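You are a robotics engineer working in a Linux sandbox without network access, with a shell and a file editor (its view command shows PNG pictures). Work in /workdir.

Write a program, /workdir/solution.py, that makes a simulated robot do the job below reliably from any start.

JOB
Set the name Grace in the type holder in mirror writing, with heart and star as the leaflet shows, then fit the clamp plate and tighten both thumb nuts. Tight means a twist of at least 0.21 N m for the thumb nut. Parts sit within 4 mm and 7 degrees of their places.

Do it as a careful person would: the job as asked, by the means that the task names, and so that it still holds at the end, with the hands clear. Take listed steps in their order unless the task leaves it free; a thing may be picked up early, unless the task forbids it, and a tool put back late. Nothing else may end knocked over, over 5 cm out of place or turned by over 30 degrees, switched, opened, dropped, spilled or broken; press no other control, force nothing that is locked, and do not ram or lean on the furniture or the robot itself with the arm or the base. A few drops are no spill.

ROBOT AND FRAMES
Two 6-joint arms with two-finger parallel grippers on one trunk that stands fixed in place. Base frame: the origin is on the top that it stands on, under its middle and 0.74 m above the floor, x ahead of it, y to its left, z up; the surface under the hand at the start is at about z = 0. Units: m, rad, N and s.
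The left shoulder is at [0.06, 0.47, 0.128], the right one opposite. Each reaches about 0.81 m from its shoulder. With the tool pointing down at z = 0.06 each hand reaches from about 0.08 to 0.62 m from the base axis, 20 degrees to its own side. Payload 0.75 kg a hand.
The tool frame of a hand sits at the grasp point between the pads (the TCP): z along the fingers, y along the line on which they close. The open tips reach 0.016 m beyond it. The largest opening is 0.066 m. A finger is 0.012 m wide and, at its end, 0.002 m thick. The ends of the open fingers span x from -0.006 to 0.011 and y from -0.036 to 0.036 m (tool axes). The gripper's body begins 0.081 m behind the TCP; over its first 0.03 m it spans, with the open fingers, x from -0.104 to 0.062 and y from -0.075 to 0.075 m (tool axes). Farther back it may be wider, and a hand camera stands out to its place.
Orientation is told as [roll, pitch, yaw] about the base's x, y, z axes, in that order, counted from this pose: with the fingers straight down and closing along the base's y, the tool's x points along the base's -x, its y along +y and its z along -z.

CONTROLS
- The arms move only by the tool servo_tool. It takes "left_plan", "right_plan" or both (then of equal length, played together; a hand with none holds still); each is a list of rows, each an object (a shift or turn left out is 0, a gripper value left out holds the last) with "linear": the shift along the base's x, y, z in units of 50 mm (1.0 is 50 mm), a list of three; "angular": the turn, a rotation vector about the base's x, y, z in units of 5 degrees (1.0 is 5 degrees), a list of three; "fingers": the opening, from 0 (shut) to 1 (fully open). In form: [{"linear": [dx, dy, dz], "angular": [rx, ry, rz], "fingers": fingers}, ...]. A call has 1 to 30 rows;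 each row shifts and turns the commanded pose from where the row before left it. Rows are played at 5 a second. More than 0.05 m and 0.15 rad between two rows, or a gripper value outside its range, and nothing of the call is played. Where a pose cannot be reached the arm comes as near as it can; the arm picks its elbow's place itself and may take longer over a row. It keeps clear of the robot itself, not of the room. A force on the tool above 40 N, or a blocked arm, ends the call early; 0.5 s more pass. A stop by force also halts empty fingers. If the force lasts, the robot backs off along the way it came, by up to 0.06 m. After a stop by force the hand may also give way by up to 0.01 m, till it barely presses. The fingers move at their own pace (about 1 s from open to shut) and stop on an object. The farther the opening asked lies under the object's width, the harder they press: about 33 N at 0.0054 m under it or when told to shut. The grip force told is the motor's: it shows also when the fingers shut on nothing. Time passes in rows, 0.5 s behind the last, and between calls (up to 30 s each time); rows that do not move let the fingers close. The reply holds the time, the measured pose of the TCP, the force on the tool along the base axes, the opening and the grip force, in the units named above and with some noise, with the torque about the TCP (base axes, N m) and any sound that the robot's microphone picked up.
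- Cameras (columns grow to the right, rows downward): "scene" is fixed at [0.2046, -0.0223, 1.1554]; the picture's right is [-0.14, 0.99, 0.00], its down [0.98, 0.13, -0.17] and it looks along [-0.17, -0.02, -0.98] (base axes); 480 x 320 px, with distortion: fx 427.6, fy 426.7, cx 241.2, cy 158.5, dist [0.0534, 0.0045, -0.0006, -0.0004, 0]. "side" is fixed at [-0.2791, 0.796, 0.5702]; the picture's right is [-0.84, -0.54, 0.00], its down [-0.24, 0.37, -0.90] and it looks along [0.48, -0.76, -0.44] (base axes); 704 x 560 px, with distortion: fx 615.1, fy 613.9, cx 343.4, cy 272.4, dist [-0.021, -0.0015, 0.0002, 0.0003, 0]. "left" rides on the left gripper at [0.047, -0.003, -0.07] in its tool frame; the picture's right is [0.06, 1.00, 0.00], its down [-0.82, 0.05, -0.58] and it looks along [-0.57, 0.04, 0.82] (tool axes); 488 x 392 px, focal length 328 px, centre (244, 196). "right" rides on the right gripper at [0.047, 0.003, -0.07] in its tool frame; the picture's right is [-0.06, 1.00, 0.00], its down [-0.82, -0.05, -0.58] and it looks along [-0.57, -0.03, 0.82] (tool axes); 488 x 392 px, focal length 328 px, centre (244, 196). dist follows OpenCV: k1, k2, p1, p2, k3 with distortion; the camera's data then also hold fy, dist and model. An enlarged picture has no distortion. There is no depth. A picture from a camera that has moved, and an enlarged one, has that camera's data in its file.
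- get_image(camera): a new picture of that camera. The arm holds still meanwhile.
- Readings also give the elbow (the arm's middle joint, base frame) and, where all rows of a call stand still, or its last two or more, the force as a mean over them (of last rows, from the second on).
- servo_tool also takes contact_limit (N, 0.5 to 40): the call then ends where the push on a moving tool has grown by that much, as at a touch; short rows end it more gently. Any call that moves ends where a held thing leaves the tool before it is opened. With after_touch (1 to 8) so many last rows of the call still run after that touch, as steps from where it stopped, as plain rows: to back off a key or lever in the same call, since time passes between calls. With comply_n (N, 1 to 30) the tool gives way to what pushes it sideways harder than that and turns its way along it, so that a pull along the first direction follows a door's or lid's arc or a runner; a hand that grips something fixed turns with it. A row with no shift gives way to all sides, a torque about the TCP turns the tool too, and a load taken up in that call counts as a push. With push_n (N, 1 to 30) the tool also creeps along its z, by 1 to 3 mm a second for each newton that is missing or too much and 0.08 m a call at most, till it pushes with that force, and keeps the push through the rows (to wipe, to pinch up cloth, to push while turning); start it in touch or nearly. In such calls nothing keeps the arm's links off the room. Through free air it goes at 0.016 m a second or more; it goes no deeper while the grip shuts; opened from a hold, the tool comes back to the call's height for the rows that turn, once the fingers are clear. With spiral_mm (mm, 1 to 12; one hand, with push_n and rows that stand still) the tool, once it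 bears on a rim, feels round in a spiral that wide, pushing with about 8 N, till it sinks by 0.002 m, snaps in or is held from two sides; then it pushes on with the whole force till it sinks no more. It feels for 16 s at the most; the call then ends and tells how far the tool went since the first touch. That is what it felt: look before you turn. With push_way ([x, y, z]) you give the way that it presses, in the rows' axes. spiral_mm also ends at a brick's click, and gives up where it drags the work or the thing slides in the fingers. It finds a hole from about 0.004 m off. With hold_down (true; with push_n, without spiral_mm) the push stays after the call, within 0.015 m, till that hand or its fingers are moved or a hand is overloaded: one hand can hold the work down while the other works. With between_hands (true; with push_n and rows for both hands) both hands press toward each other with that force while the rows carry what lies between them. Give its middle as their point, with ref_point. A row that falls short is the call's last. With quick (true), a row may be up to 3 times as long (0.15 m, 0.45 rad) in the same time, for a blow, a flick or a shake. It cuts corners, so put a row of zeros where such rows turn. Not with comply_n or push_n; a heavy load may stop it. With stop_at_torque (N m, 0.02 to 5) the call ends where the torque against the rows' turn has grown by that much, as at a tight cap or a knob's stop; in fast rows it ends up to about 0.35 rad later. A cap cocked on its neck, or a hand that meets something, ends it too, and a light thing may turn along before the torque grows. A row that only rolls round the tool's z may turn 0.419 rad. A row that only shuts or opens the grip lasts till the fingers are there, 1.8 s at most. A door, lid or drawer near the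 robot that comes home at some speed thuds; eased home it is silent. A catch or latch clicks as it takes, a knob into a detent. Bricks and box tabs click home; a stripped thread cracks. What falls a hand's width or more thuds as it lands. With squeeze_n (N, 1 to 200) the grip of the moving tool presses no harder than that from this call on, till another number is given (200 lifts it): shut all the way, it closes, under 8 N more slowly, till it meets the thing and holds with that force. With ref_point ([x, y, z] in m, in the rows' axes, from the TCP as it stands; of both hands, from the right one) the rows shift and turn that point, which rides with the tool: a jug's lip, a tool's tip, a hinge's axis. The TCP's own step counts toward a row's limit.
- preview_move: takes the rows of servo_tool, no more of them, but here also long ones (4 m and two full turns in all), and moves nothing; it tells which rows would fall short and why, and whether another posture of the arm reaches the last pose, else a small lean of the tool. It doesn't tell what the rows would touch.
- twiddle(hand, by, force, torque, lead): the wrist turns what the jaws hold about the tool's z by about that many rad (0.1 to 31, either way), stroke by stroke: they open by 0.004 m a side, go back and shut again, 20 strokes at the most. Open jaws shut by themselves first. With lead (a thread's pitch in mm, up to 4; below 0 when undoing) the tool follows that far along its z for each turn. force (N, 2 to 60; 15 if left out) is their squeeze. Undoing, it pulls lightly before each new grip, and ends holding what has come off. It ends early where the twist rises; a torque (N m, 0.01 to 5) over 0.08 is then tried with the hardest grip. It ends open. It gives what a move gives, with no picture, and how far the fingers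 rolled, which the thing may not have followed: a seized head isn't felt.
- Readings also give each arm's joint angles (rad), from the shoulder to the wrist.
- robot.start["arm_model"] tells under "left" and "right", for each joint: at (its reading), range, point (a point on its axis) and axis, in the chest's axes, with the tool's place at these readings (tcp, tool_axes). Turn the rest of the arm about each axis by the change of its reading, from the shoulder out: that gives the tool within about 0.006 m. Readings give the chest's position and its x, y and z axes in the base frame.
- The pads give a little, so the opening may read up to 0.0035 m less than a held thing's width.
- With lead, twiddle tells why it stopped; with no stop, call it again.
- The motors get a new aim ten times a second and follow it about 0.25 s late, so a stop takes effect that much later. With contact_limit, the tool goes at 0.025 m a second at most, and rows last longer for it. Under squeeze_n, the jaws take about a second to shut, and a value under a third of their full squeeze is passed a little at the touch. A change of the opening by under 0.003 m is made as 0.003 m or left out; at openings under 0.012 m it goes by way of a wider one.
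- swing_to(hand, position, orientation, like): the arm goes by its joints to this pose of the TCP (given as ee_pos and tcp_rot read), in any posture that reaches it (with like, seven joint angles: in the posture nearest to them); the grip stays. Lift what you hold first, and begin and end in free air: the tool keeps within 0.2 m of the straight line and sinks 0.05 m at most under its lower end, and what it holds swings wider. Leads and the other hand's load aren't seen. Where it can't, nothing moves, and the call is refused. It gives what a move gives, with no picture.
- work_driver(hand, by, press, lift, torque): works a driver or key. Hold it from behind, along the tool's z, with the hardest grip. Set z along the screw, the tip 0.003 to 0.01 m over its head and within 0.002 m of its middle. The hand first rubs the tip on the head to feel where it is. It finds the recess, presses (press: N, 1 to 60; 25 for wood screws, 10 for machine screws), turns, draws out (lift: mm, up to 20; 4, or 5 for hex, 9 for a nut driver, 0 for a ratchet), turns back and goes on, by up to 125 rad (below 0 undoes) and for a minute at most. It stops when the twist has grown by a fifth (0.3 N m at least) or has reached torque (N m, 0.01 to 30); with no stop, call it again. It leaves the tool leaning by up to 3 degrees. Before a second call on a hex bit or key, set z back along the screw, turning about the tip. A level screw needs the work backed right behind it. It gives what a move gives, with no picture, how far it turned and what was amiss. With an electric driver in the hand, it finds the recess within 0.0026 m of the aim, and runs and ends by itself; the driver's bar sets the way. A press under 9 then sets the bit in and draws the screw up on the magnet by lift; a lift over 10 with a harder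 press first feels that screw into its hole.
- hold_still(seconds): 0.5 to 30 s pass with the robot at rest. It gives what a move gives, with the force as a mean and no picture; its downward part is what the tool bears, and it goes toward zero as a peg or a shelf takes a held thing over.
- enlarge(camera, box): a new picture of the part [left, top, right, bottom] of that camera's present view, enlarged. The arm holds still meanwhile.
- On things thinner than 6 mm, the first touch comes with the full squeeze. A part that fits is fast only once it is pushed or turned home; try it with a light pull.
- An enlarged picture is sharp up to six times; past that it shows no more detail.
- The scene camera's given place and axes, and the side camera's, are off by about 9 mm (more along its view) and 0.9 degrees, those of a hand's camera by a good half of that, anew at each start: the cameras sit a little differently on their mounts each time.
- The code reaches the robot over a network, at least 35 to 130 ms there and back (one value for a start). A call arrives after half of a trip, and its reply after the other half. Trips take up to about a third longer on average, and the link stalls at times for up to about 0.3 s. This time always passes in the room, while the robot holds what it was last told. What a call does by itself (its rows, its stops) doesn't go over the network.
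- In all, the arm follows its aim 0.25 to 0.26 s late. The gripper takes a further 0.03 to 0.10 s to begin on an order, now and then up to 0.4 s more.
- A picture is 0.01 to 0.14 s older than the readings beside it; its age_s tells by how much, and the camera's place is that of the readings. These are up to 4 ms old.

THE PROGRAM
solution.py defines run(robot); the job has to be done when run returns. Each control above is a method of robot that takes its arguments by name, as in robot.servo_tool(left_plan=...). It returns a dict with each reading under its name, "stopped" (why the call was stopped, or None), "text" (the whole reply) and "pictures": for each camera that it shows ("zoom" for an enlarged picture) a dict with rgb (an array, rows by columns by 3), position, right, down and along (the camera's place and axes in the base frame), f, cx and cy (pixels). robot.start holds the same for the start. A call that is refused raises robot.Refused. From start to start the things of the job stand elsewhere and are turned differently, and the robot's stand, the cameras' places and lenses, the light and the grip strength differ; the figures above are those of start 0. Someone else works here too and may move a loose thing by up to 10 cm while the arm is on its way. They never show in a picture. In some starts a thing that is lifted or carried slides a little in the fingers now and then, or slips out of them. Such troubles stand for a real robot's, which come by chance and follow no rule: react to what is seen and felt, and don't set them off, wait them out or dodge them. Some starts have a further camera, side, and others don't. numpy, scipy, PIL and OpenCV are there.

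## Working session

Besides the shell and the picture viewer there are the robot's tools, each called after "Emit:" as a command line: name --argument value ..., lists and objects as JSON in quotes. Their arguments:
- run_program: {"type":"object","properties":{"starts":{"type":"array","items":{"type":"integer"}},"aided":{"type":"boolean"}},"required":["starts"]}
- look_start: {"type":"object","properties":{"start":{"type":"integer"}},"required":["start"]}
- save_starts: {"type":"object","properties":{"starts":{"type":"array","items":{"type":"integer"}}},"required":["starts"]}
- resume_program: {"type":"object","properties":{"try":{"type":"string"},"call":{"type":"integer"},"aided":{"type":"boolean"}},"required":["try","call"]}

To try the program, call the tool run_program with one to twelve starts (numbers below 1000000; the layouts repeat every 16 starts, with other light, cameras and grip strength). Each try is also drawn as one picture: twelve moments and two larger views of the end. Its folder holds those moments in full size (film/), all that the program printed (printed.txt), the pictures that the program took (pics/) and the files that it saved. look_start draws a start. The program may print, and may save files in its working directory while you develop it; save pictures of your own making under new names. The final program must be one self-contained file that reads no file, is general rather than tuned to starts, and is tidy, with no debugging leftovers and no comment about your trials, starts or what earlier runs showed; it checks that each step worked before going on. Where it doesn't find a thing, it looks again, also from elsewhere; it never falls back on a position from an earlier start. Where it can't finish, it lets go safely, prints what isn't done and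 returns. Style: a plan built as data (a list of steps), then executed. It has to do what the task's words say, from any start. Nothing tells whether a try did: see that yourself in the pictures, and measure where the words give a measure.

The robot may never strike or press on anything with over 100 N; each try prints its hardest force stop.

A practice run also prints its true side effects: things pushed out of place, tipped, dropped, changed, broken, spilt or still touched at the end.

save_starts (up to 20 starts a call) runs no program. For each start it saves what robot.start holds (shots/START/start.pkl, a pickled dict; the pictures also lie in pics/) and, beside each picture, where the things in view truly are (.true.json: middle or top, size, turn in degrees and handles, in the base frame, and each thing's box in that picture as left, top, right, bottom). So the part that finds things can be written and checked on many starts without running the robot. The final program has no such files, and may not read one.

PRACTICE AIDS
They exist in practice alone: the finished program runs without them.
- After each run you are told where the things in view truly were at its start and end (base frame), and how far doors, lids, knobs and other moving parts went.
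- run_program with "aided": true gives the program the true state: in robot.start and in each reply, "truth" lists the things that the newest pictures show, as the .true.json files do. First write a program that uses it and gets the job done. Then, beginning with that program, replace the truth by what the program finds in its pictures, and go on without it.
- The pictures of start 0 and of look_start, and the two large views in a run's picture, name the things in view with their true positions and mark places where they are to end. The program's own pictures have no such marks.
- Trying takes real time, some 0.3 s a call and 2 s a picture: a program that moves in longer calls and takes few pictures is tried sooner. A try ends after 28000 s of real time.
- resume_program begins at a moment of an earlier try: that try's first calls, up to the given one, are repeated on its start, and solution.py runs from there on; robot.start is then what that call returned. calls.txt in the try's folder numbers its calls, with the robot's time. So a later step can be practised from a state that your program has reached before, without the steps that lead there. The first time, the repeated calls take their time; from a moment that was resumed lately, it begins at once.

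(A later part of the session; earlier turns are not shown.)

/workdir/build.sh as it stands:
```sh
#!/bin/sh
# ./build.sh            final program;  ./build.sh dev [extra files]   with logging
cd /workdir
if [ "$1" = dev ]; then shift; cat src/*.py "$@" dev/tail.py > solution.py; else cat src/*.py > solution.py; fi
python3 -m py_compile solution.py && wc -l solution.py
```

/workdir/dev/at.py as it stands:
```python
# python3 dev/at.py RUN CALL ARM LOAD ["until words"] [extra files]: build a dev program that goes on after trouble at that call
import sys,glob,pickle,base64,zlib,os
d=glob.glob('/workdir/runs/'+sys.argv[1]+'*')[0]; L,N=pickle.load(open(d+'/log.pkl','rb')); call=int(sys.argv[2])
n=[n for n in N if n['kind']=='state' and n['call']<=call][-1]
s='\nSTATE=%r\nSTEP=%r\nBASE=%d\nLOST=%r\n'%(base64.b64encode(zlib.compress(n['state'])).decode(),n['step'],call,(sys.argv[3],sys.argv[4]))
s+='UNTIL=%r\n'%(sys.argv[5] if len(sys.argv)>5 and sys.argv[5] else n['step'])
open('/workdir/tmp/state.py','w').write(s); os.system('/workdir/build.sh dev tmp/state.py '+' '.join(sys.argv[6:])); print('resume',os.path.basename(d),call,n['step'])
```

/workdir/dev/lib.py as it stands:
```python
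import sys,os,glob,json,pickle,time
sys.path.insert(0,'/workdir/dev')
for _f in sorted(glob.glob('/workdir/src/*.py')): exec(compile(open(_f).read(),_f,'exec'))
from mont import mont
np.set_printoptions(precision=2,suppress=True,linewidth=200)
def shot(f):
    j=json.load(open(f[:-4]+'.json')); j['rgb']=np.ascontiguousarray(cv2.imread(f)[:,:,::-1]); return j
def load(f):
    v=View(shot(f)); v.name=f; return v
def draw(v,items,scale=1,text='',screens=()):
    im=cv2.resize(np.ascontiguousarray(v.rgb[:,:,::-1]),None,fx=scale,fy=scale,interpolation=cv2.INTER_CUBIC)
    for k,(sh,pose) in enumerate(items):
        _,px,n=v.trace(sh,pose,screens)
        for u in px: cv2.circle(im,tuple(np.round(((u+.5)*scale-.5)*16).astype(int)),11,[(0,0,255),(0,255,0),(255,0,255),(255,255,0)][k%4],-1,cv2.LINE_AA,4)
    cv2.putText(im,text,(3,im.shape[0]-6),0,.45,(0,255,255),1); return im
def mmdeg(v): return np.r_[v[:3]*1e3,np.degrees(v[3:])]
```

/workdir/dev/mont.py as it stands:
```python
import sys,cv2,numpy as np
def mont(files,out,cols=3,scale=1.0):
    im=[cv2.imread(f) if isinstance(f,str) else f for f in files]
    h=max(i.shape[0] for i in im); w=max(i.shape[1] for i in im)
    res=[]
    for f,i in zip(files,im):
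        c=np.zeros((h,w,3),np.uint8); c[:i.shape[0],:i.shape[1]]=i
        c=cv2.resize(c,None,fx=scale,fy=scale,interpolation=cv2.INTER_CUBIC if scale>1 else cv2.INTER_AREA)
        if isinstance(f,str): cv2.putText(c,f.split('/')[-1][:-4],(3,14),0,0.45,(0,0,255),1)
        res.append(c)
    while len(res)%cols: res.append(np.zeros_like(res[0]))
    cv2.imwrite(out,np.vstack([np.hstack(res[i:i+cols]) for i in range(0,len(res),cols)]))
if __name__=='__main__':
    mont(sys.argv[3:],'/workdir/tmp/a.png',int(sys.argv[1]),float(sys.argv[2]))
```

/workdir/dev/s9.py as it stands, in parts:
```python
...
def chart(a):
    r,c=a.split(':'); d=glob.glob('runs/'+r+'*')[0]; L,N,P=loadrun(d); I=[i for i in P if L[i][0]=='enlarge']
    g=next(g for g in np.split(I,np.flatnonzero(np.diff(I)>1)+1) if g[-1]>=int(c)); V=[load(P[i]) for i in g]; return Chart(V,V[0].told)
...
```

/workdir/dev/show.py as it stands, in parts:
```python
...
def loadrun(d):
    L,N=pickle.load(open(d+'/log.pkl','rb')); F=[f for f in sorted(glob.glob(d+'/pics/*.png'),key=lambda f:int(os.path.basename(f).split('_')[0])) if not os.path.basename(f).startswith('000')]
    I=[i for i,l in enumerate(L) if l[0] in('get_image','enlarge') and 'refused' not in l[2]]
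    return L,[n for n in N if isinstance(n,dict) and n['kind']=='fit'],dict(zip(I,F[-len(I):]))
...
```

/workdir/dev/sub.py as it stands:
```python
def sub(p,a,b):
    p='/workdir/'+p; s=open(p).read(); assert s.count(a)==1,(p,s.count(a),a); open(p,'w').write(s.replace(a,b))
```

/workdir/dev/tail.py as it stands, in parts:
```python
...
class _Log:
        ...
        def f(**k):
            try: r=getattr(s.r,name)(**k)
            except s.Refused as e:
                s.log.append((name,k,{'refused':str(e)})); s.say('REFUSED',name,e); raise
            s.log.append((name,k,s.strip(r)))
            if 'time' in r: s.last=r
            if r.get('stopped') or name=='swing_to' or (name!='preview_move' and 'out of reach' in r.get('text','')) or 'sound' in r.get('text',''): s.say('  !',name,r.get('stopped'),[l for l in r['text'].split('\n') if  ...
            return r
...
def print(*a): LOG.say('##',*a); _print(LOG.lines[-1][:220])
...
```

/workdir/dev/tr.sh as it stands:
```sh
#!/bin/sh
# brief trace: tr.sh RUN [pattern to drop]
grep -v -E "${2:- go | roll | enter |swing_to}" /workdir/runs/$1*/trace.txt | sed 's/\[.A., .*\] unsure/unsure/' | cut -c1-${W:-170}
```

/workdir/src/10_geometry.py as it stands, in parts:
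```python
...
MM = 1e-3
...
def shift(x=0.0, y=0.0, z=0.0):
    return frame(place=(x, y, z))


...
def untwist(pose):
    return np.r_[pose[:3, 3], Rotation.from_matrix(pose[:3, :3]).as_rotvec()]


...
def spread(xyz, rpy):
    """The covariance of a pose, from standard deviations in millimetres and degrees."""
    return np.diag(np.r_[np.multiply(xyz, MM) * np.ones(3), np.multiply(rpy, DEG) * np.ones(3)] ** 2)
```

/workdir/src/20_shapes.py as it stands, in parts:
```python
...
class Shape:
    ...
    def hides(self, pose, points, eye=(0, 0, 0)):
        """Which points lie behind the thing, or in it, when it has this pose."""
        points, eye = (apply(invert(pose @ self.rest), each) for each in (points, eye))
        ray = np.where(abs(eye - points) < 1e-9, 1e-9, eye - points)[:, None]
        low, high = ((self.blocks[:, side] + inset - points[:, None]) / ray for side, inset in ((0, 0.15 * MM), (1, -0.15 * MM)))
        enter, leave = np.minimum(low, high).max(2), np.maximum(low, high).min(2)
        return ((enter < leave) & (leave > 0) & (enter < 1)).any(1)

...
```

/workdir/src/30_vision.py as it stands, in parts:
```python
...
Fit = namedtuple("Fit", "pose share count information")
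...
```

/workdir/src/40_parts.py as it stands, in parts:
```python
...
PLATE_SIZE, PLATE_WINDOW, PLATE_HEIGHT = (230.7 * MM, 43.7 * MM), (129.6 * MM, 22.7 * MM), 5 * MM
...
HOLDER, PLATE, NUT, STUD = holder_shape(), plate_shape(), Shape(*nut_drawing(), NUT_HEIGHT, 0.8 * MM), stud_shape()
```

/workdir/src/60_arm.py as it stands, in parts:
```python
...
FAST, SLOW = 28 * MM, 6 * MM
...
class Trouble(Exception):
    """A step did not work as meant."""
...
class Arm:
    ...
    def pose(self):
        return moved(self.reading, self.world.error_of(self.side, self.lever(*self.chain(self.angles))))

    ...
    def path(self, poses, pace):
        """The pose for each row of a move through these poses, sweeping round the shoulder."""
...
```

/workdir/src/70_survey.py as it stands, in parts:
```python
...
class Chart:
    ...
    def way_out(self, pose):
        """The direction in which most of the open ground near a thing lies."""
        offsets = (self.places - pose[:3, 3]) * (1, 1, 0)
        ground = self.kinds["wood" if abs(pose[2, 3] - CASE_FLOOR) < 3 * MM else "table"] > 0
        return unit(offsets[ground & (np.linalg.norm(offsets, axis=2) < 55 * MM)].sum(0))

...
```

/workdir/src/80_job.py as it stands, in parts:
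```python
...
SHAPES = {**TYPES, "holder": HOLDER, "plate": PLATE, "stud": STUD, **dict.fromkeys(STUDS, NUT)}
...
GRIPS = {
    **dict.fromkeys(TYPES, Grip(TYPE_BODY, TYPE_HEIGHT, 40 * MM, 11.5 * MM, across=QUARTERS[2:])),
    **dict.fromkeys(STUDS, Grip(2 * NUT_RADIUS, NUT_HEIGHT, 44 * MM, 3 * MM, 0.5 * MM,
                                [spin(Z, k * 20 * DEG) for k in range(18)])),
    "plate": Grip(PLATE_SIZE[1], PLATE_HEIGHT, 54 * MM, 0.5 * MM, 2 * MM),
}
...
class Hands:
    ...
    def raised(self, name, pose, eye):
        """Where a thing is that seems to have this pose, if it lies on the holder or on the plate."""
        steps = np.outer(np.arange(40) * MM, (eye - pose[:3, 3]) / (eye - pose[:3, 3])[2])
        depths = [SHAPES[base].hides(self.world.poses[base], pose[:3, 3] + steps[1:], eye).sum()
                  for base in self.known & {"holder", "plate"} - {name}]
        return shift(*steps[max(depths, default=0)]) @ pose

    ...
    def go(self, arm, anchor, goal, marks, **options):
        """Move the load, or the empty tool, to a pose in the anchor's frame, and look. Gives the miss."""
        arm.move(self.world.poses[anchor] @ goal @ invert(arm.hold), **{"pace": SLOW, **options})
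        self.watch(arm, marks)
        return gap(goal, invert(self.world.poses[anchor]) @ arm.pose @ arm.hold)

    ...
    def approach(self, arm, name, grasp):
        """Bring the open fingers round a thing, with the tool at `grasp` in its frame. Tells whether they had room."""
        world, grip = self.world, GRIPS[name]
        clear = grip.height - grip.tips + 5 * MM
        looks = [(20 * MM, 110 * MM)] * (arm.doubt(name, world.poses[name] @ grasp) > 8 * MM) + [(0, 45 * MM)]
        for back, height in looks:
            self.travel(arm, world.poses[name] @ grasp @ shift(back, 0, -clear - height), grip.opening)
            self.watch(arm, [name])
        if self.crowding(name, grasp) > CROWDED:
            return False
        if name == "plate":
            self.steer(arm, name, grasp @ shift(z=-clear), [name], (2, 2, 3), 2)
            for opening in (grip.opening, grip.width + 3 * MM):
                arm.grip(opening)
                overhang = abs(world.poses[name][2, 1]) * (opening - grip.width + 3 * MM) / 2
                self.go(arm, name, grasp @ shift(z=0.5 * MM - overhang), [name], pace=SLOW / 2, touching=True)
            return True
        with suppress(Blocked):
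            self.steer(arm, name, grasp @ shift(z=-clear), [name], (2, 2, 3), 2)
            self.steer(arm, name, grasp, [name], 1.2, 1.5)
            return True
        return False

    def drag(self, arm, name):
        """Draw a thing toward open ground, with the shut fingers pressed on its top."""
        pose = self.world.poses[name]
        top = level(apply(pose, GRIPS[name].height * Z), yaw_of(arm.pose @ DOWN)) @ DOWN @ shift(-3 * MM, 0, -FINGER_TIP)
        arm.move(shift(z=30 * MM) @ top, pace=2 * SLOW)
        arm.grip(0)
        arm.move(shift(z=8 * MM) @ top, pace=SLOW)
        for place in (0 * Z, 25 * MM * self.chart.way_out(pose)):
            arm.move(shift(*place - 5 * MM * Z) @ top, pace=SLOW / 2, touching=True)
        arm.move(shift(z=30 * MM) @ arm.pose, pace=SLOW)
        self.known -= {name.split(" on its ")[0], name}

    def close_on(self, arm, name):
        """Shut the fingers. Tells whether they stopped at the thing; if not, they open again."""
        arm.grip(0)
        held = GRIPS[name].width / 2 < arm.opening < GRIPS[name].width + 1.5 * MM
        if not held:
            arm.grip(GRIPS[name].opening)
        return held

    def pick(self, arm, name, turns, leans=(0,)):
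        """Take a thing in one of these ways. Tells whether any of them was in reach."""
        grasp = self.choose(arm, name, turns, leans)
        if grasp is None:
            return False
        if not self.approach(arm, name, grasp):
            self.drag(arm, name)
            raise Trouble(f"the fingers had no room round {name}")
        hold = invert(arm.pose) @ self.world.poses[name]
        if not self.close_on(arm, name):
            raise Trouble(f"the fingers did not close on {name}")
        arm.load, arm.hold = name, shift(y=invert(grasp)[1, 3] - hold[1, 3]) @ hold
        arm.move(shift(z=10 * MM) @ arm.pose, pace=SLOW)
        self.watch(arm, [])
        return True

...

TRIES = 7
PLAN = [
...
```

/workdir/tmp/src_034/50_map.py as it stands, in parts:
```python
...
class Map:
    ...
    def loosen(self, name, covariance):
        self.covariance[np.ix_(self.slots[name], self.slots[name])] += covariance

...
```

```bash
cd /workdir && awk '$1>=415 && $1<=520' runs/042_start116/trace.txt | sed 's/\[.A., .*\] unsure/unsure/' | cut -c1-190 | head -40; echo; awk '$1>=440 && $1<=580' runs/044_start129/trace.txt | sed 's/\[.A., .*\] unsure/unsure/' | cut -c1-190 | head -50; python3 dev/show.py 042_start116 452 472 .8 4 | cut -c1-160
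```

```text
415 t510   go r plate [ 2.   0.  19.5] miss [ 2.2  0.4  1.1  0.1 -0.6  0.9] F [-3.5, 1.7, 7.5] PL0.85
418 t513   go r plate [ 2.  0. 18.] miss [ 2.8  1.1  1.1  0.3 -0.9  1.2] F [-1.2, 1.4, 7.3] PL0.85
421 t516   pick right plate True [ -5.1   0.  -18.6  -0.5   0.8  -1. ] 0.0436
422 t521   ! servo_tool stopped in row 14 (right hand): the held thing left the tool; the commanded pose is now the measured one []
422 t521 ## fit the clamp plate: the right arm was stopped: stopped in row 14 (right hand): the held thing left the tool; the commanded pose is now the measured one
426 t525   ! swing_to None []
447 t540   take_in unsure set() room 0.056 [array([ 0.16, -0.  ]), array([0.4 , 0.18])] K0.91 st0.85 B0.85 he0.81 A0.77 R0.75 G0.74 st0.73 C0.72 st0.67 he0.63
454 t566   go r plate [ 2.   0.  26.8] miss [-1.   2.7  0.5 -7.7  0.1  0.2] F [0.4, 0.2, -0.6] PL0.98
456 t568   go r plate [ 2.   0.  26.8] miss [ 0.6  1.5  0.4  0.   0.1 -0.4] F [-3.0, -2.7, 5.3] PL0.90
459 t570   go r plate [ 2.   0.  16.8] miss [ 2.2  1.9  7.7 -0.3 -0.7 -0.8] F [-11.4, -8.6, 27.3] PL0.92
462 t573   go r plate [ 2.   0.  16.8] miss [ 2.9 -0.1  5.8 -0.5 -0.9 -0.3] F [-7.1, -7.4, 18.2] PL0.86
464 t576 ## fit the clamp plate: the fingers did not close on plate
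471 t583 ## fit the clamp plate: plate is not where it was
495 t601   take_in unsure set() room 0.055 [array([ 0.16, -0.  ]), array([0.4 , 0.17])] K0.93 B0.87 st0.85 he0.81 A0.75 R0.74 st0.74 G0.73 st0.72 C0.71 he0.61
502 t627   go r plate [ 2.   0.  26.8] miss [ 1.4 -0.4 -0.5 -0.1  0.6  0.3] F [-0.3, 0.4, -0.1] PL0.78
505 t630   go r plate [ 2.   0.  16.8] miss [ 1.5 -0.7  0.3 -0.2  0.2  0.1] F [-0.2, -2.1, 7.8] PL0.87
508 t633   go r plate [ 2.   0.  16.8] miss [ 1.5 -0.1  0.4 -0.3 -0.1  0.4] F [-0.2, 0.4, 7.2] PL0.90
511 t636   pick right plate True [ -3.6   0.  -17.2   0.1  -0.   -0.2] 0.0436
513 t639   hover PL0.82 st0.95 E0.90 C0.91 A0.86 R0.86 rowX [-54.3 -36.5 -20.6  -2.9  15.3  33.2  52.1]
515 t640   go r holder [ 0.  0. 22.] miss [-1.   1.  -1.3 -0.1  0.  -0.1] F [0.6, 0.2, -2.9] PL0.90 st0.91 E0.92 C0.90 A0.82 R0.88
515 t640   enter [ 0.  0. 16.]
517 t642   go r holder [ 0.  0. 18.] miss [-1.4  0.9  1.1 -0.1  0.3 -0. ] F [1.6, 2.1, -2.1] PL0.90 st0.91 E0.90 C0.89 A0.92 R0.88
519 t643   go r holder [ 0.  0. 18.] miss [ 0.2  0.8 -1.1 -0.2  0.2 -0. ] F [0.8, 0.9, -3.8] PL0.82 st0.89 E0.92 C0.91 A0.90 R0.96

440 t540   go r plate [ 2.   0.  16.8] miss [ 0.2 -0.3 -0.9 -0.1  0.  -0.1] F [0.4, 0.4, -0.2] PL0.94
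443 t543   pick right plate True [ -2.3   0.  -15.9   0.2  -0.    0.4] 0.0437
444 t547   ! servo_tool stopped in row 14 (right hand): the held thing left the tool; the commanded pose is now the measured one []
444 t547 ## fit the clamp plate: the right arm was stopped: stopped in row 14 (right hand): the held thing left the tool; the commanded pose is now the measured one
448 t551   ! swing_to None []
468 t566   take_in unsure set() room 0.056 [array([ 0.16, -0.02]), array([0.39, 0.34])] K0.92 B0.80 he0.66 he0.64 he0.59 st0.59 K0.58 he0.58 he0.57 st0.57 he0.56
479 t601   drag plate [1. 0. 0.] [[1.7, 0.1, 0.1], [1.4, -4.3, 17.2], [0.4, -0.4, 0.1], [0.9, 1.1, 0.2]]
479 t601 ## fit the clamp plate: the fingers had no room round plate
502 t620   take_in unsure set() room 0.056 [array([ 0.16, -0.02]), array([0.39, 0.34])] K0.92 st0.85 he0.81 B0.78 R0.75 A0.75 st0.72 C0.72 G0.72 he0.65 he0.56
509 t647   go r plate [ 2.   0.  26.8] miss [ 2.6  0.1 -2.  -0.3 -1.  -0.2] F [-0.9, -0.6, -0.7] PL0.55 PL0.56
511 t649   go r plate [ 2.   0.  26.8] miss [ 0.2 -0.8  0.6  0.2  0.1 -0. ] F [-0.1, -0.1, -0.3] PL0.59
514 t651   go r plate [ 2.   0.  19.5] miss [ 1.5 -1.2  2.6 -0.1 -0.1  0.1] F [2.6, 1.5, 0.3] PL0.58
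517 t654   go r plate [ 2.  0. 18.] miss [ 0.9 -1.   1.4  0.  -0.  -0.1] F [3.1, 3.0, 0.2] PL0.58
519 t657 ## fit the clamp plate: the fingers did not close on plate
526 t663 ## fit the clamp plate: plate is not where it was
549 t681   take_in unsure set() room 0.056 [array([ 0.16, -0.02]), array([0.39, 0.34])] K0.89 st0.86 st0.85 B0.82 he0.81 A0.76 R0.72 G0.71 C0.70 he0.60 he0.56
556 t708   go r plate [ 2.   0.  26.8] miss [-0.8 -0.5  3.   0.1  0.5 -0.5] F [0.5, -0.8, -0.4] PL0.80
558 t709   go r plate [ 2.   0.  26.8] miss [-0.6 -0.7  1.1 -0.3  0.2 -0.3] F [1.0, 0.2, 0.7] PL0.82
561 t712   go r plate [ 2.   0.  16.8] miss [ 0.   0.5  0.7 -0.2  0.1  0.2] F [1.6, 0.7, 1.9] PL0.85
564 t714   go r plate [ 2.   0.  16.8] miss [-0.1  0.7  0.7 -0.1  0.1  0.1] F [1.6, 1.7, 0.5] PL0.85
567 t717   pick right plate True [ -1.8   0.  -17.5  -0.   -0.4  -0.1] 0.0437
569 t720   hover PL0.84 st0.94 E0.87 C0.75 A0.69 R0.94 rowX [-53.5 -35.5 -18.9  -1.6  16.8  34.8  55.4]
571 t722   go r holder [ 0.  0. 22.] miss [-1.1  1.2  2.5  0.1  0.2 -0.1] F [1.3, 0.8, -2.9] PL0.80 st0.91 E0.85 C0.80 A0.75 R0.88
573 t723   go r holder [ 0.  0. 22.] miss [-0.4  0.1  1.4  0.2  0.2  0. ] F [-0.5, -0.3, -3.6] PL0.83 st0.81 E0.86 C0.83 A0.76 R0.93
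573 t723   enter [ 0.  0. 16.]
575 t724   go r holder [ 0.  0. 18.] miss [-0.9  0.3  1.6  0.   0.1  0. ] F [1.1, 0.8, -2.7] PL0.82 st0.76 E0.87 C0.74 A0.42 R0.91
577 t726   go r holder [ 0.  0. 18.] miss [-0.   0.1  0.   0.1  0.   0. ] F [0.5, 0.1, -2.5] PL0.83 st0.76 E0.89 C0.71 A0.39 R0.94
579 t727   go r holder [ 0.   0.  12.6] miss [0.9 0.5 0.5 1.3 0.4 0.2] F [-0.2, -1.7, -3.9] PL0.90 st0.56 E0.80 C0.80 A0.72 R0.82
452 PLATE 0.9 272 [ 0.92 -2.   -5.56 -7.94 -0.31 -0.3 ] sig [ 3.4  3.3  7.4 20.   5.2  2.6] 2.8
454 PLATE 0.98 313 [ 1.36  0.3  -1.64  7.74  0.23  0.05] sig [1.  0.7 0.9 2.7 0.6 0.3] 0.0
456 PLATE 0.9 283 [-0.08  0.17 -0.09  0.14 -0.05  0.04] sig [0.6 0.4 0.4 0.7 0.3 0.2] 0.0
459 PLATE 0.92 286 [ 0.03 -0.07 -0.06  0.08 -0.04  0.01] sig [0.5 0.4 0.4 0.5 0.2 0.2] 0.0
462 PLATE 0.86 262 [ 0.02  0.14 -0.03 -0.01 -0.06  0.01] sig [0.5 0.3 0.4 0.5 0.2 0.2] 0.0
471 PLATE 0.1 31 [ 0.39 -0.25  0.31  0.   -0.15 -0.04] sig [0.6 0.6 0.5 0.4 0.2 0.2] 0.0
471 PLATE 0.38 117 [-0.72 -3.09  2.26 -0.09  0.08  0.1 ] sig [3.1 3.1 3.  0.7 0.6 0.6] 0.2
```

View /workdir/tmp/a.png

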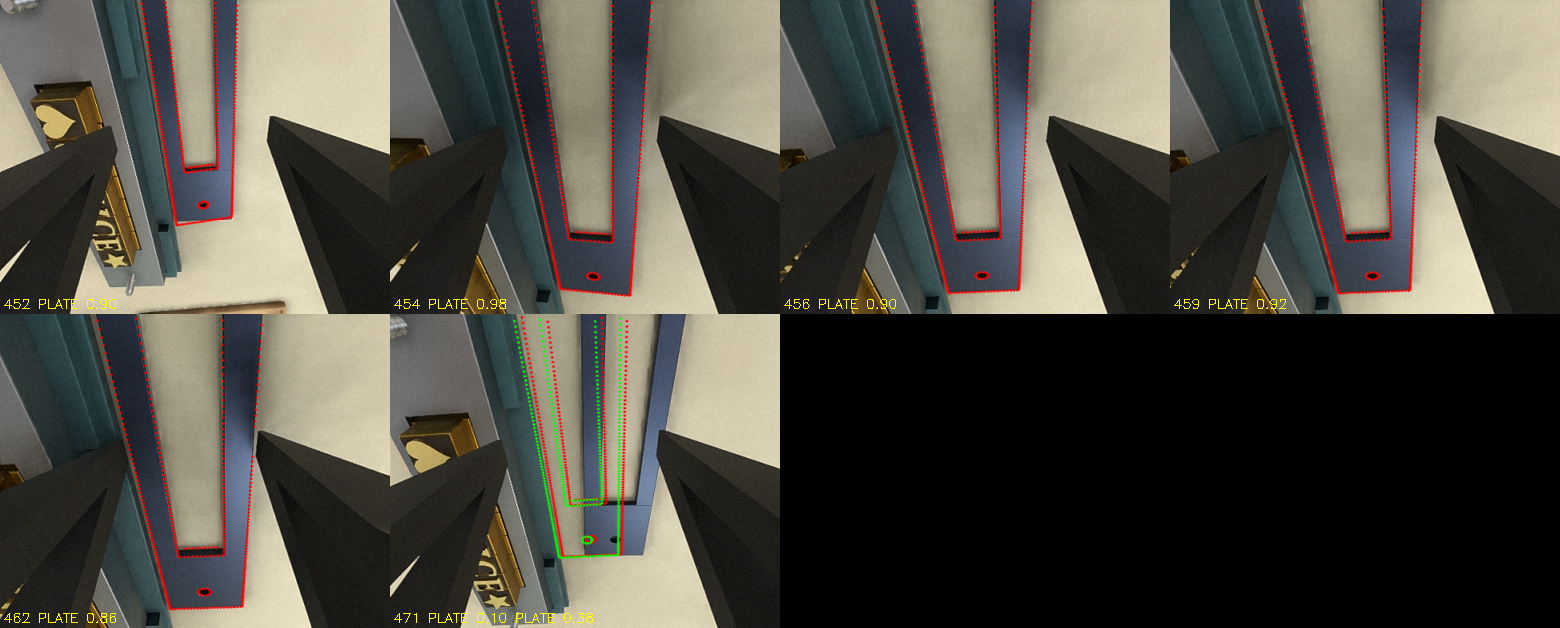

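```bash
cd /workdir && python3 - <<'E'
import pickle
L,N=pickle.load(open('runs/044_start129/log.pkl','rb'))
for i in range(470,482):
    if L[i][0]=='servo_tool': print(i,L[i][2]['right_gripper_width'],L[i][2]['right_ft_force'],L[i][2]['right_ee_pos'],L[i][2]['right_tcp_rot'])
E
python3 dev/show.py 044_start129 470 510 1.3 3 | grep PLATE| cut -c1-160; python3 - <<'E'
import sys; sys.path.insert(0,'/workdir/dev')
from lib import *
from show import loadrun
L,N,P=loadrun('/workdir/runs/044_start129'); ims=[]
for n in N:
    if n['shape']=='PLATE' and 470<n['call']<512:
        v=load(P[n['call']]); f=Fit(*n['fit']); ims.append(draw(v,[(PLATE,f.pose)],1.4,str(n['call']))); print(n['call'],mmdeg(untwist(v.told@f.pose)),(v.told@f.pose)[:3,2])
mont(ims[:4],'/workdir/tmp/a.png',2,1)
E
```

```text
471 0.0538 [-2.1, -3.2, -0.1] [0.3073, -0.1957, 0.0841] [0.023, -0.021, 1.599]
472 0.0538 [-0.1, -1.5, -1.8] [0.3074, -0.1959, 0.0827] [0.024, -0.012, 1.599]
474 0.0538 [1.1, 0.1, 0.3] [0.311, -0.1948, 0.0688] [0.021, -0.019, 1.59]
475 0.0 [2.1, 2.3, 0.6] [0.3106, -0.1937, 0.0686] [0.019, -0.025, 1.592]
476 0.0 [1.7, 0.1, 0.1] [0.3125, -0.1959, 0.05] [0.01, -0.025, 1.599]
477 0.0 [1.4, -4.3, 17.2] [0.3149, -0.1951, 0.0445] [0.002, -0.031, 1.597]
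478 0.0 [0.4, -0.4, 0.1] [0.3324, -0.1966, 0.0306] [0.033, -0.011, 1.59]
479 0.0 [0.9, 1.1, 0.2] [0.3303, -0.1956, 0.0568] [0.042, -0.005, 1.59]
480 0.0 [0.6, 0.6, -0.7] [0.3302, -0.1956, 0.0569] [0.042, -0.007, 1.59]
481 0.0 [1.5, 0.5, -1.2] [0.3301, -0.1955, 0.0569] [0.042, -0.007, 1.59]
473 PLATE 0.96 77 [ 0.13 -0.45  1.11  3.62 -0.18  0.64] sig [ 3.1  3.8  7.4 20.   5.2  2.6] 2.6
507 PLATE 0.75 233 [-1.82 -3.7  -0.59 23.94  0.18  0.48] sig [ 3.1  4.   7.4 20.   5.2  2.6] 2.9
509 PLATE 0.55 172 [ 0.16  0.21 -0.08 -0.38  0.19  0.09] sig [1.4 1.  1.3 1.3 0.5 0.4] 0.3
509 PLATE 0.56 174 [-2.9   0.67  1.67  0.13  1.03 -0.12] sig [3.3 3.2 3.3 1.4 0.7 0.6] 0.4
473 [ 307.84 -197.02   23.45    4.68    3.13   92.14] [ 0.09 -0.02  1.  ]
507 [ 352.89 -198.16   15.26   20.26   19.48   90.63] [0.43 0.   0.9 ]
509 [ 357.44 -196.35   17.54   20.72   18.04   90.82] [ 0.42 -0.02  0.91]
509 [ 357.86 -199.47   19.2    20.43   19.12   90.75] [ 0.42 -0.01  0.91]
511 [ 357.89 -199.11   19.21   20.32   19.04   90.8 ] [ 0.42 -0.    0.91]
```

View /workdir/tmp/a.png

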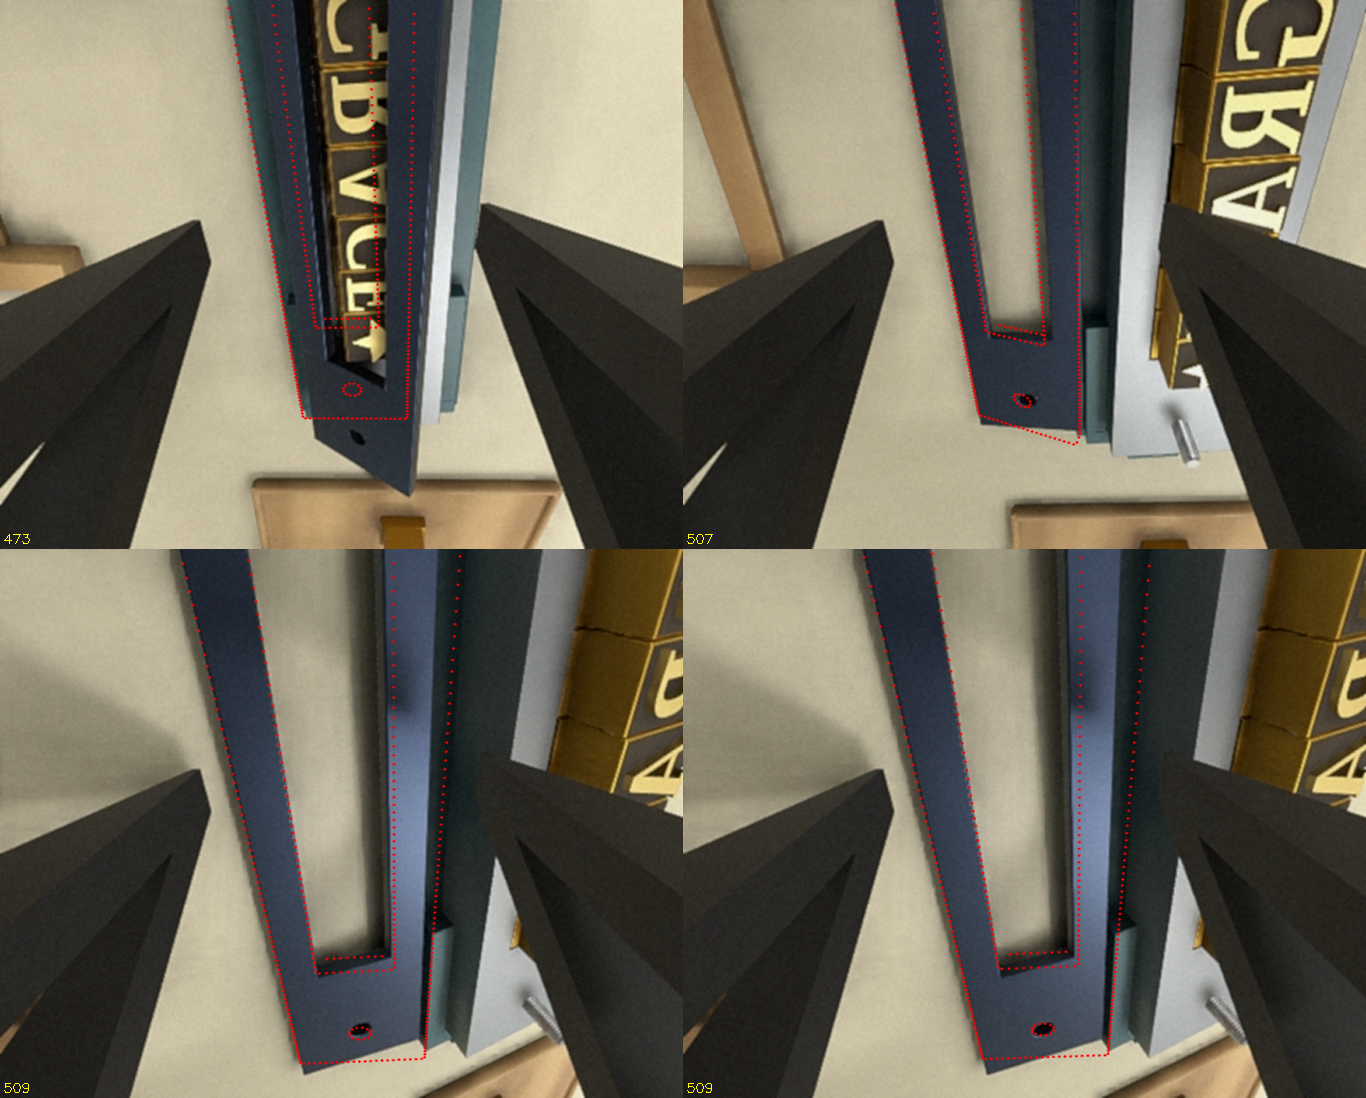

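```bash
cd /workdir && python3 - <<'E'
import sys; sys.path.insert(0,'dev')
from sub import sub
J='src/80_job.py'
sub(J,'''        """Where a thing is that seems to have this pose, if it lies on the holder or on the plate."""
        steps = np.outer(np.arange(40) * MM, (eye - pose[:3, 3]) / (eye - pose[:3, 3])[2])
        depths = [SHAPES[base].hides(self.world.poses[base], pose[:3, 3] + steps[1:], eye).sum()
                  for base in self.known & {"holder", "plate"} - {name}]
''','''        """Where a thing is that seems to have this pose, if it lies on the holder, on what is in it or on the plate."""
        steps = np.outer(np.arange(50) * MM, (eye - pose[:3, 3]) / (eye - pose[:3, 3])[2])
        depths = [SHAPES[base].hides(self.world.poses[base], pose[:3, 3] + steps[1:], eye).sum()
                  for base in self.known & {"holder", "plate", *self.placed} - {name}]
''')
sub(J,'''                self.go(arm, name, grasp @ shift(z=0.5 * MM - overhang), [name], pace=SLOW / 2, touching=True)
            return True
''','''                miss = self.go(arm, name, grasp @ shift(z=0.5 * MM - overhang), [name], pace=SLOW / 2, touching=True)
                if miss[2] > PLATE_HEIGHT:
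                    return False
            return True
''')
sub(J,'25 * MM * self.chart.way_out(pose)','(GRIPS[name].width / 2 + 14 * MM) * self.chart.way_out(pose)')
sub(J,'''        if not self.close_on(arm, name):
            raise Trouble(f"the fingers did not close on {name}")
''','''        if not self.close_on(arm, name):
            self.world.loosen(name, spread((5, 8, 3), (10, 2, 4)))
            raise Trouble(f"the fingers did not close on {name}")
''')
sub(J,'TRIES = 7','TRIES = 10')
E
python3 dev/at.py 044_start129 444 right plate
```

```text
1691 solution.py
resume 044_start129 444 fit the clamp plate
```

Emit:
resume_program --try "044_start129" --call 444

```text
start 129: the program ran to its end; ended at 636 s after 72 calls; force stops 0; side effects: none; picture: runs/045_start129/film.png
truly, at the start (base frame, m): star type middle [0.237, 0.039, 0.017], turned -94.0 degrees; letter e type middle [0.297, 0.145, 0.017], turned -97.0 degrees; letter c type middle [0.341, 0.031, 0.017], turned -94.0 degrees; letter a type middle [0.349, 0.141, 0.017], turned -97.0 degrees; letter r type middle [0.246, 0.149, 0.017], turned -97.0 degrees; letter g type middle [0.293, 0.09, 0.017], turned -91.0 degrees; heart type middle [0.241, 0.094, 0.017], turned -91.0 degrees; clamp plate middle [0.43, -0.334, 0.016], turned 63.0 degrees; thumb nut middle [0.209, -0.381, 0.008], turned 22.0 degrees; thumb nut middle [0.137, -0.309, 0.008], turned -105.0 degrees; letter b type middle [0.345, 0.086, 0.017], turned -91.0 degrees; letter k type middle [0.289, 0.035, 0.017], turned -94.0 degrees; type case middle [0.293, 0.09, 0.004], turned -94.0 degrees; type holder middle [0.3, -0.263, 0.024], turned -90.0 degrees; plate rest middle [0.432, -0.247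, 0.007], turned -97.0 degrees; leaflet middle [0.632, -0.19, 0.133], turned -94.0 degrees
truly, at the end (base frame, m): star type middle [0.3, -0.146, 0.03], turned -90.0 degrees; letter e type middle [0.301, -0.163, 0.03], turned -90.0 degrees; letter c type middle [0.3, -0.179, 0.03], turned -90.0 degrees; letter a type middle [0.301, -0.197, 0.03], turned -90.0 degrees; letter r type middle [0.301, -0.215, 0.03], turned -90.0 degrees; letter g type middle [0.301, -0.233, 0.03], turned -90.0 degrees; heart type middle [0.3, -0.253, 0.03], turned -90.0 degrees; clamp plate middle [0.301, -0.199, 0.029], turned 90.0 degrees; thumb nut middle [0.209, -0.381, 0.008], turned 22.0 degrees; thumb nut middle [0.137, -0.309, 0.008], turned -105.0 degrees; type holder middle [0.3, -0.262, 0.024], turned -90.0 degrees; type case middle [0.293, 0.09, 0.004], turned -94.0 degrees; plate rest middle [0.428, -0.249, 0.007], turned -97.0 degrees; letter b type middle [0.345, 0.086, 0.017], turned -91.0 degrees; letter k type middle [0.289, 0.035, 0.017], turned -94.0 degrees
72 t636 ## Done.
calls 73 time 635.5 cpu 19.1
```

```bash
cd /workdir && dev/tr.sh 045 "swing_to"; python3 dev/show.py 045_start129 20 60 .8 4 | grep PLATE| cut -c1-160 | head -12
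```

```text
7 t554 STEP fit the clamp plate
26 t567   take_in unsure set() room [0.06 0.15] [array([ 0.16, -0.02]), array([0.39, 0.34])] K0.90 B0.80 he0.69 he0.66 he0.64 st0.59 he0.58 K0.58 he0.57 he0.57 st0.56
33 t595   go r plate [ 2.   0.  26.8] miss [ 1.  -2.9 -1.7 -0.6  0.1 -0.4] F [-1.7, -0.3, -0.2] PL0.79
35 t597   go r plate [ 2.   0.  26.8] miss [ 0.4 -0.8 -1.4  0.1  0.3 -0.2] F [-2.2, -0.8, -0.5] PL0.85
38 t599   go r plate [ 2.   0.  20.7] miss [ 0.4 -2.4 -1.1 -0.  -0.  -0.3] F [1.5, 1.0, -1.1] PL0.76
41 t601   go r plate [ 2.   0.  18.6] miss [ 1.  -1.5 -1.7 -0.   0.  -0.2] F [1.2, 0.7, -0.8] PL0.81
44 t604   pick right plate True [ -3.   -0.1 -16.6  -0.6   0.2   1.2] 0.0437
46 t607   hover PL0.81 st0.89 E0.85 C0.75 A0.88 R0.90 rowX [-53.4 -35.5 -18.9  -1.6  16.7  34.8  55.4]
48 t610   go r holder [ 0.  0. 22.] miss [-0.9 -0.1  2.6  0.   0.2 -0.1] F [1.1, -0.1, -2.0] PL0.78 PL0.86 st0.87 E0.89 C0.82 A0.93 R0.93
50 t612   go r holder [ 0.  0. 22.] miss [ 0.  -1.   1.9  0.1 -0.5 -0.3] F [1.4, 2.4, -2.2] PL0.74 PL0.86 st0.90 E0.90 C0.80 A0.91 R0.92
50 t612   enter [ 0.4  0.  16. ]
52 t614   go r holder [ 0.4  0.  18. ] miss [-0.5 -0.4  1.1  0.4  0.1 -0.2] F [0.2, 0.5, -3.2] PL0.87 st0.79 E0.88 C0.79 A0.90 R0.95
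54 t615   go r holder [ 0.4  0.  12.6] miss [-0.7 -0.1  5.   0.5  0.3 -0.1] F [0.2, -0.1, 6.2] PL0.85 st0.77 E0.92 C0.77 A0.92 R0.95
56 t617   go r holder [ 0.8  0.1 18. ] miss [ 0.5 -1.  -0.3  0.4 -0.5 -0. ] F [-0.6, -1.1, -4.2] PL0.77 PL0.79 st0.62 E0.83 C0.81 A0.83 R0.90
58 t619   go r holder [ 0.8  0.1 18. ] miss [ 0.2 -0.8  0.4  0.4 -0.2  0.1] F [-0.7, -1.0, -3.6] PL0.78 PL0.79 st0.66 E0.85 C0.81 A0.88 R0.92
60 t621   go r holder [ 0.8  0.1 18. ] miss [ 1.  -0.2  0.2  0.2 -0.4  0.1] F [-0.5, -0.8, -3.0] PL0.80 st0.64 E0.86 C0.77 A0.88 R0.90
62 t622   go r holder [ 0.8  0.1 12.6] miss [-0.2  0.7 -0.5 -0.1 -0.1  0.1] F [2.0, 0.7, -1.8] PL0.79 PL0.86 st0.65 E0.85 C0.85 A0.77 R0.77
64 t624   go r holder [0.  1.5 7. ] miss [-1.1 -0.7 -2.  -1.1  0.7  0.1] F [-0.9, -0.6, -2.1] PL0.76 PL0.88 st0.81 E0.92 C0.81 A0.92 R0.94
66 t626   go r holder [0. 1. 1.] miss [-1.  -0.1  0.9  0.3 -0.3  0.1] F [-0.9, 0.3, 4.7] PL0.81 st0.83 E0.95 C0.87 A0.91 R0.94
70 t630   check plate [ 0.3  0.8  1.1 -0.1  0.3 -0.1] PL0.96
70 t630 STEP clear the hands
72 t636 ## Done.
31 PLATE 0.87 267 [-0.42 -1.02 -0.79 36.57 -0.59 -0.4 ] sig [ 3.5  4.1  7.4 20.   5.2  2.6] 3.0
33 PLATE 0.79 245 [-0.93  1.22  0.97  0.4   0.11  0.07] sig [1.3 1.3 1.3 0.8 0.5 0.4] 0.3
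35 PLATE 0.85 265 [-0.21 -0.02  0.14 -0.07 -0.03  0.04] sig [0.6 0.2 0.3 0.5 0.3 0.2] 0.0
38 PLATE 0.76 236 [-0.14 -0.16  0.05 -0.09 -0.01 -0.02] sig [0.6 0.4 0.4 0.5 0.3 0.2] 0.0
41 PLATE 0.81 244 [-0.19 -0.51  0.43 -0.16  0.17  0.41] sig [0.5 0.4 0.4 0.4 0.2 0.2] 0.0
44 PLATE 0.8 236 [ 0.07 -0.11  0.23 -0.6   0.21  0.96] sig [0.4 0.2 0.4 1.  1.8 1.4] 0.0
46 PLATE 0.81 238 [-0.08 -0.18 -0.07  0.6  -0.21  0.12] sig [0.4 0.2 0.4 1.  1.8 1.4] 0.0
48 PLATE 0.78 231 [-0.09  0.09  0.25 -0.19  0.19 -0.08] sig [0.4 0.2 0.4 1.  1.8 1.4] 0.0
48 PLATE 0.86 251 [-0.62  0.58  1.64 -0.26  0.84 -0.33] sig [2.5 1.3 2.5 1.  6.  3.5] 0.6
50 PLATE 0.74 218 [-0.1   0.07  0.22 -0.13  0.11 -0.03] sig [0.4 0.2 0.4 1.  1.8 1.4] 0.0
50 PLATE 0.86 252 [-0.58  0.47  1.36 -0.18  0.62 -0.24] sig [2.5 1.3 2.5 1.  6.  3.5] 0.6
52 PLATE 0.87 256 [ 0.08 -0.04 -0.15 -0.3  -0.07 -0.01] sig [0.4 0.2 0.4 1.  1.8 1.4] 0.0
```

View /workdir/tmp/a.png

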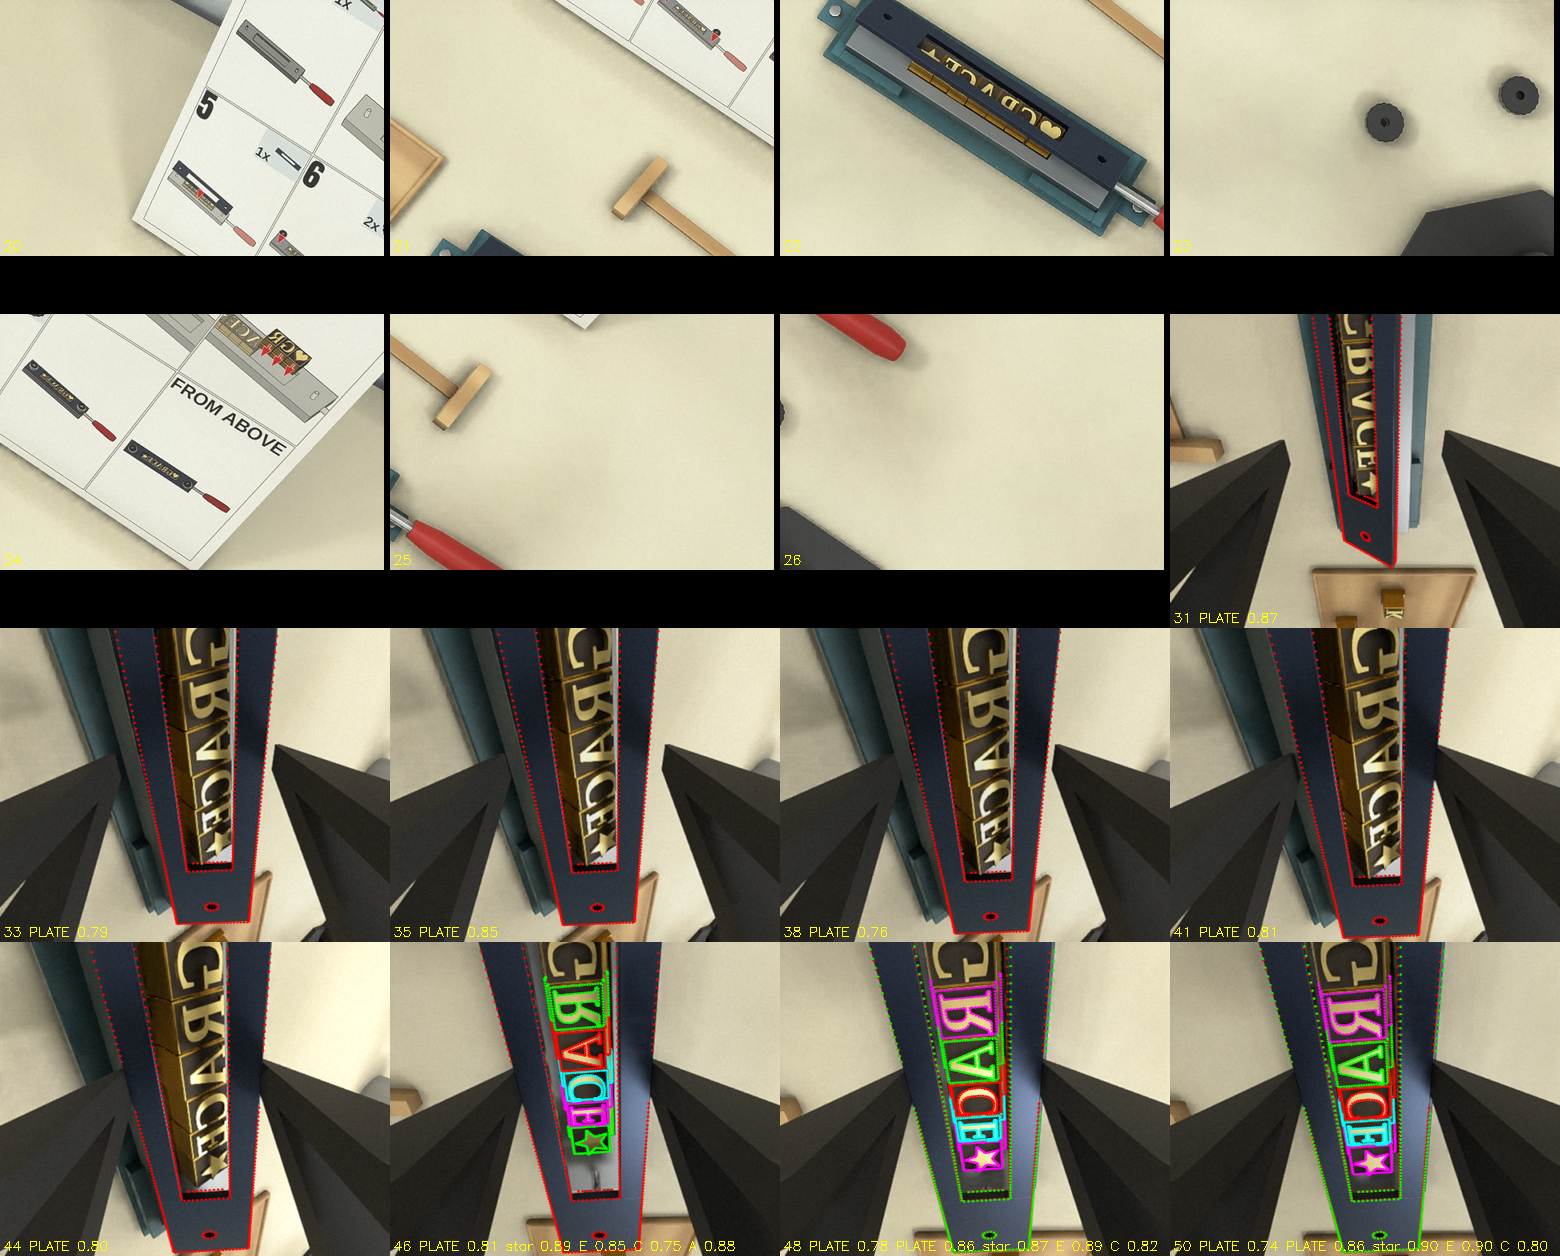

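```bash
cd /workdir && python3 dev/at.py 044_start133 232 left A "set the type R"
```

```text
1691 solution.py
resume 044_start133 232 set the type A
```

Emit:
resume_program --try "044_start133" --call 232

```text
start 133: the program ran to its end; ended at 685 s after 283 calls; force stops 0; side effects: none; picture: runs/046_start133/film.png
truly, at the start (base frame, m): star type middle [0.157, 0.084, 0.017], turned -103.0 degrees; letter e type middle [0.232, 0.18, 0.017], turned -106.0 degrees; letter c type middle [0.259, 0.061, 0.017], turned -103.0 degrees; letter a type middle [0.283, 0.168, 0.017], turned -106.0 degrees; letter r type middle [0.181, 0.191, 0.017], turned -106.0 degrees; letter g type middle [0.22, 0.126, 0.017], turned -100.0 degrees; heart type middle [0.169, 0.137, 0.017], turned -100.0 degrees; clamp plate middle [0.291, -0.335, 0.016], turned -76.0 degrees; thumb nut middle [0.038, -0.32, 0.008], turned -103.0 degrees; thumb nut middle [0.231, -0.166, 0.008], turned -53.0 degrees; leaflet middle [0.474, -0.148, 0.133], turned -86.0 degrees; letter b type middle [0.271, 0.115, 0.017], turned -100.0 degrees; type case middle [0.22, 0.126, 0.004], turned -103.0 degrees; letter k type middle [0.208, 0.072, 0.017], turned -103.0 degrees; plate rest middle [0.302, -0.249, 0.007], turned -87.0 degrees; type holder middle [0.15, -0.213, 0.024], turned -90.0 degrees
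truly, at the end (base frame, m): star type middle [0.151, -0.096, 0.03], turned -90.0 degrees; letter e type middle [0.151, -0.113, 0.03], turned -90.0 degrees; letter c type middle [0.151, -0.129, 0.03], turned -90.0 degrees; letter a type middle [0.15, -0.147, 0.03], turned -90.0 degrees; letter r type middle [0.151, -0.165, 0.03], turned -90.0 degrees; letter g type middle [0.22, 0.126, 0.017], turned -100.0 degrees; heart type middle [0.17, 0.137, 0.017], turned -100.0 degrees; clamp plate middle [0.291, -0.335, 0.016], turned -76.0 degrees; thumb nut middle [0.038, -0.32, 0.008], turned -103.0 degrees; thumb nut middle [0.231, -0.166, 0.008], turned -53.0 degrees; type holder middle [0.15, -0.212, 0.024], turned -90.0 degrees; plate rest middle [0.302, -0.249, 0.007], turned -87.0 degrees; type case middle [0.22, 0.126, 0.004], turned -103.0 degrees; letter b type middle [0.271, 0.114, 0.017], turned -100.0 degrees; letter k type middle [0.209, 0.072, 0.017], turned -103.0 degrees; leaflet middle [0.474, -0.148, 0.133], turned -86.0 degrees
60 t374 ## set the type A: the fingers had no room round A on its side
283 t685 ## Done.
calls 284 time 685.2 cpu 45.8
```

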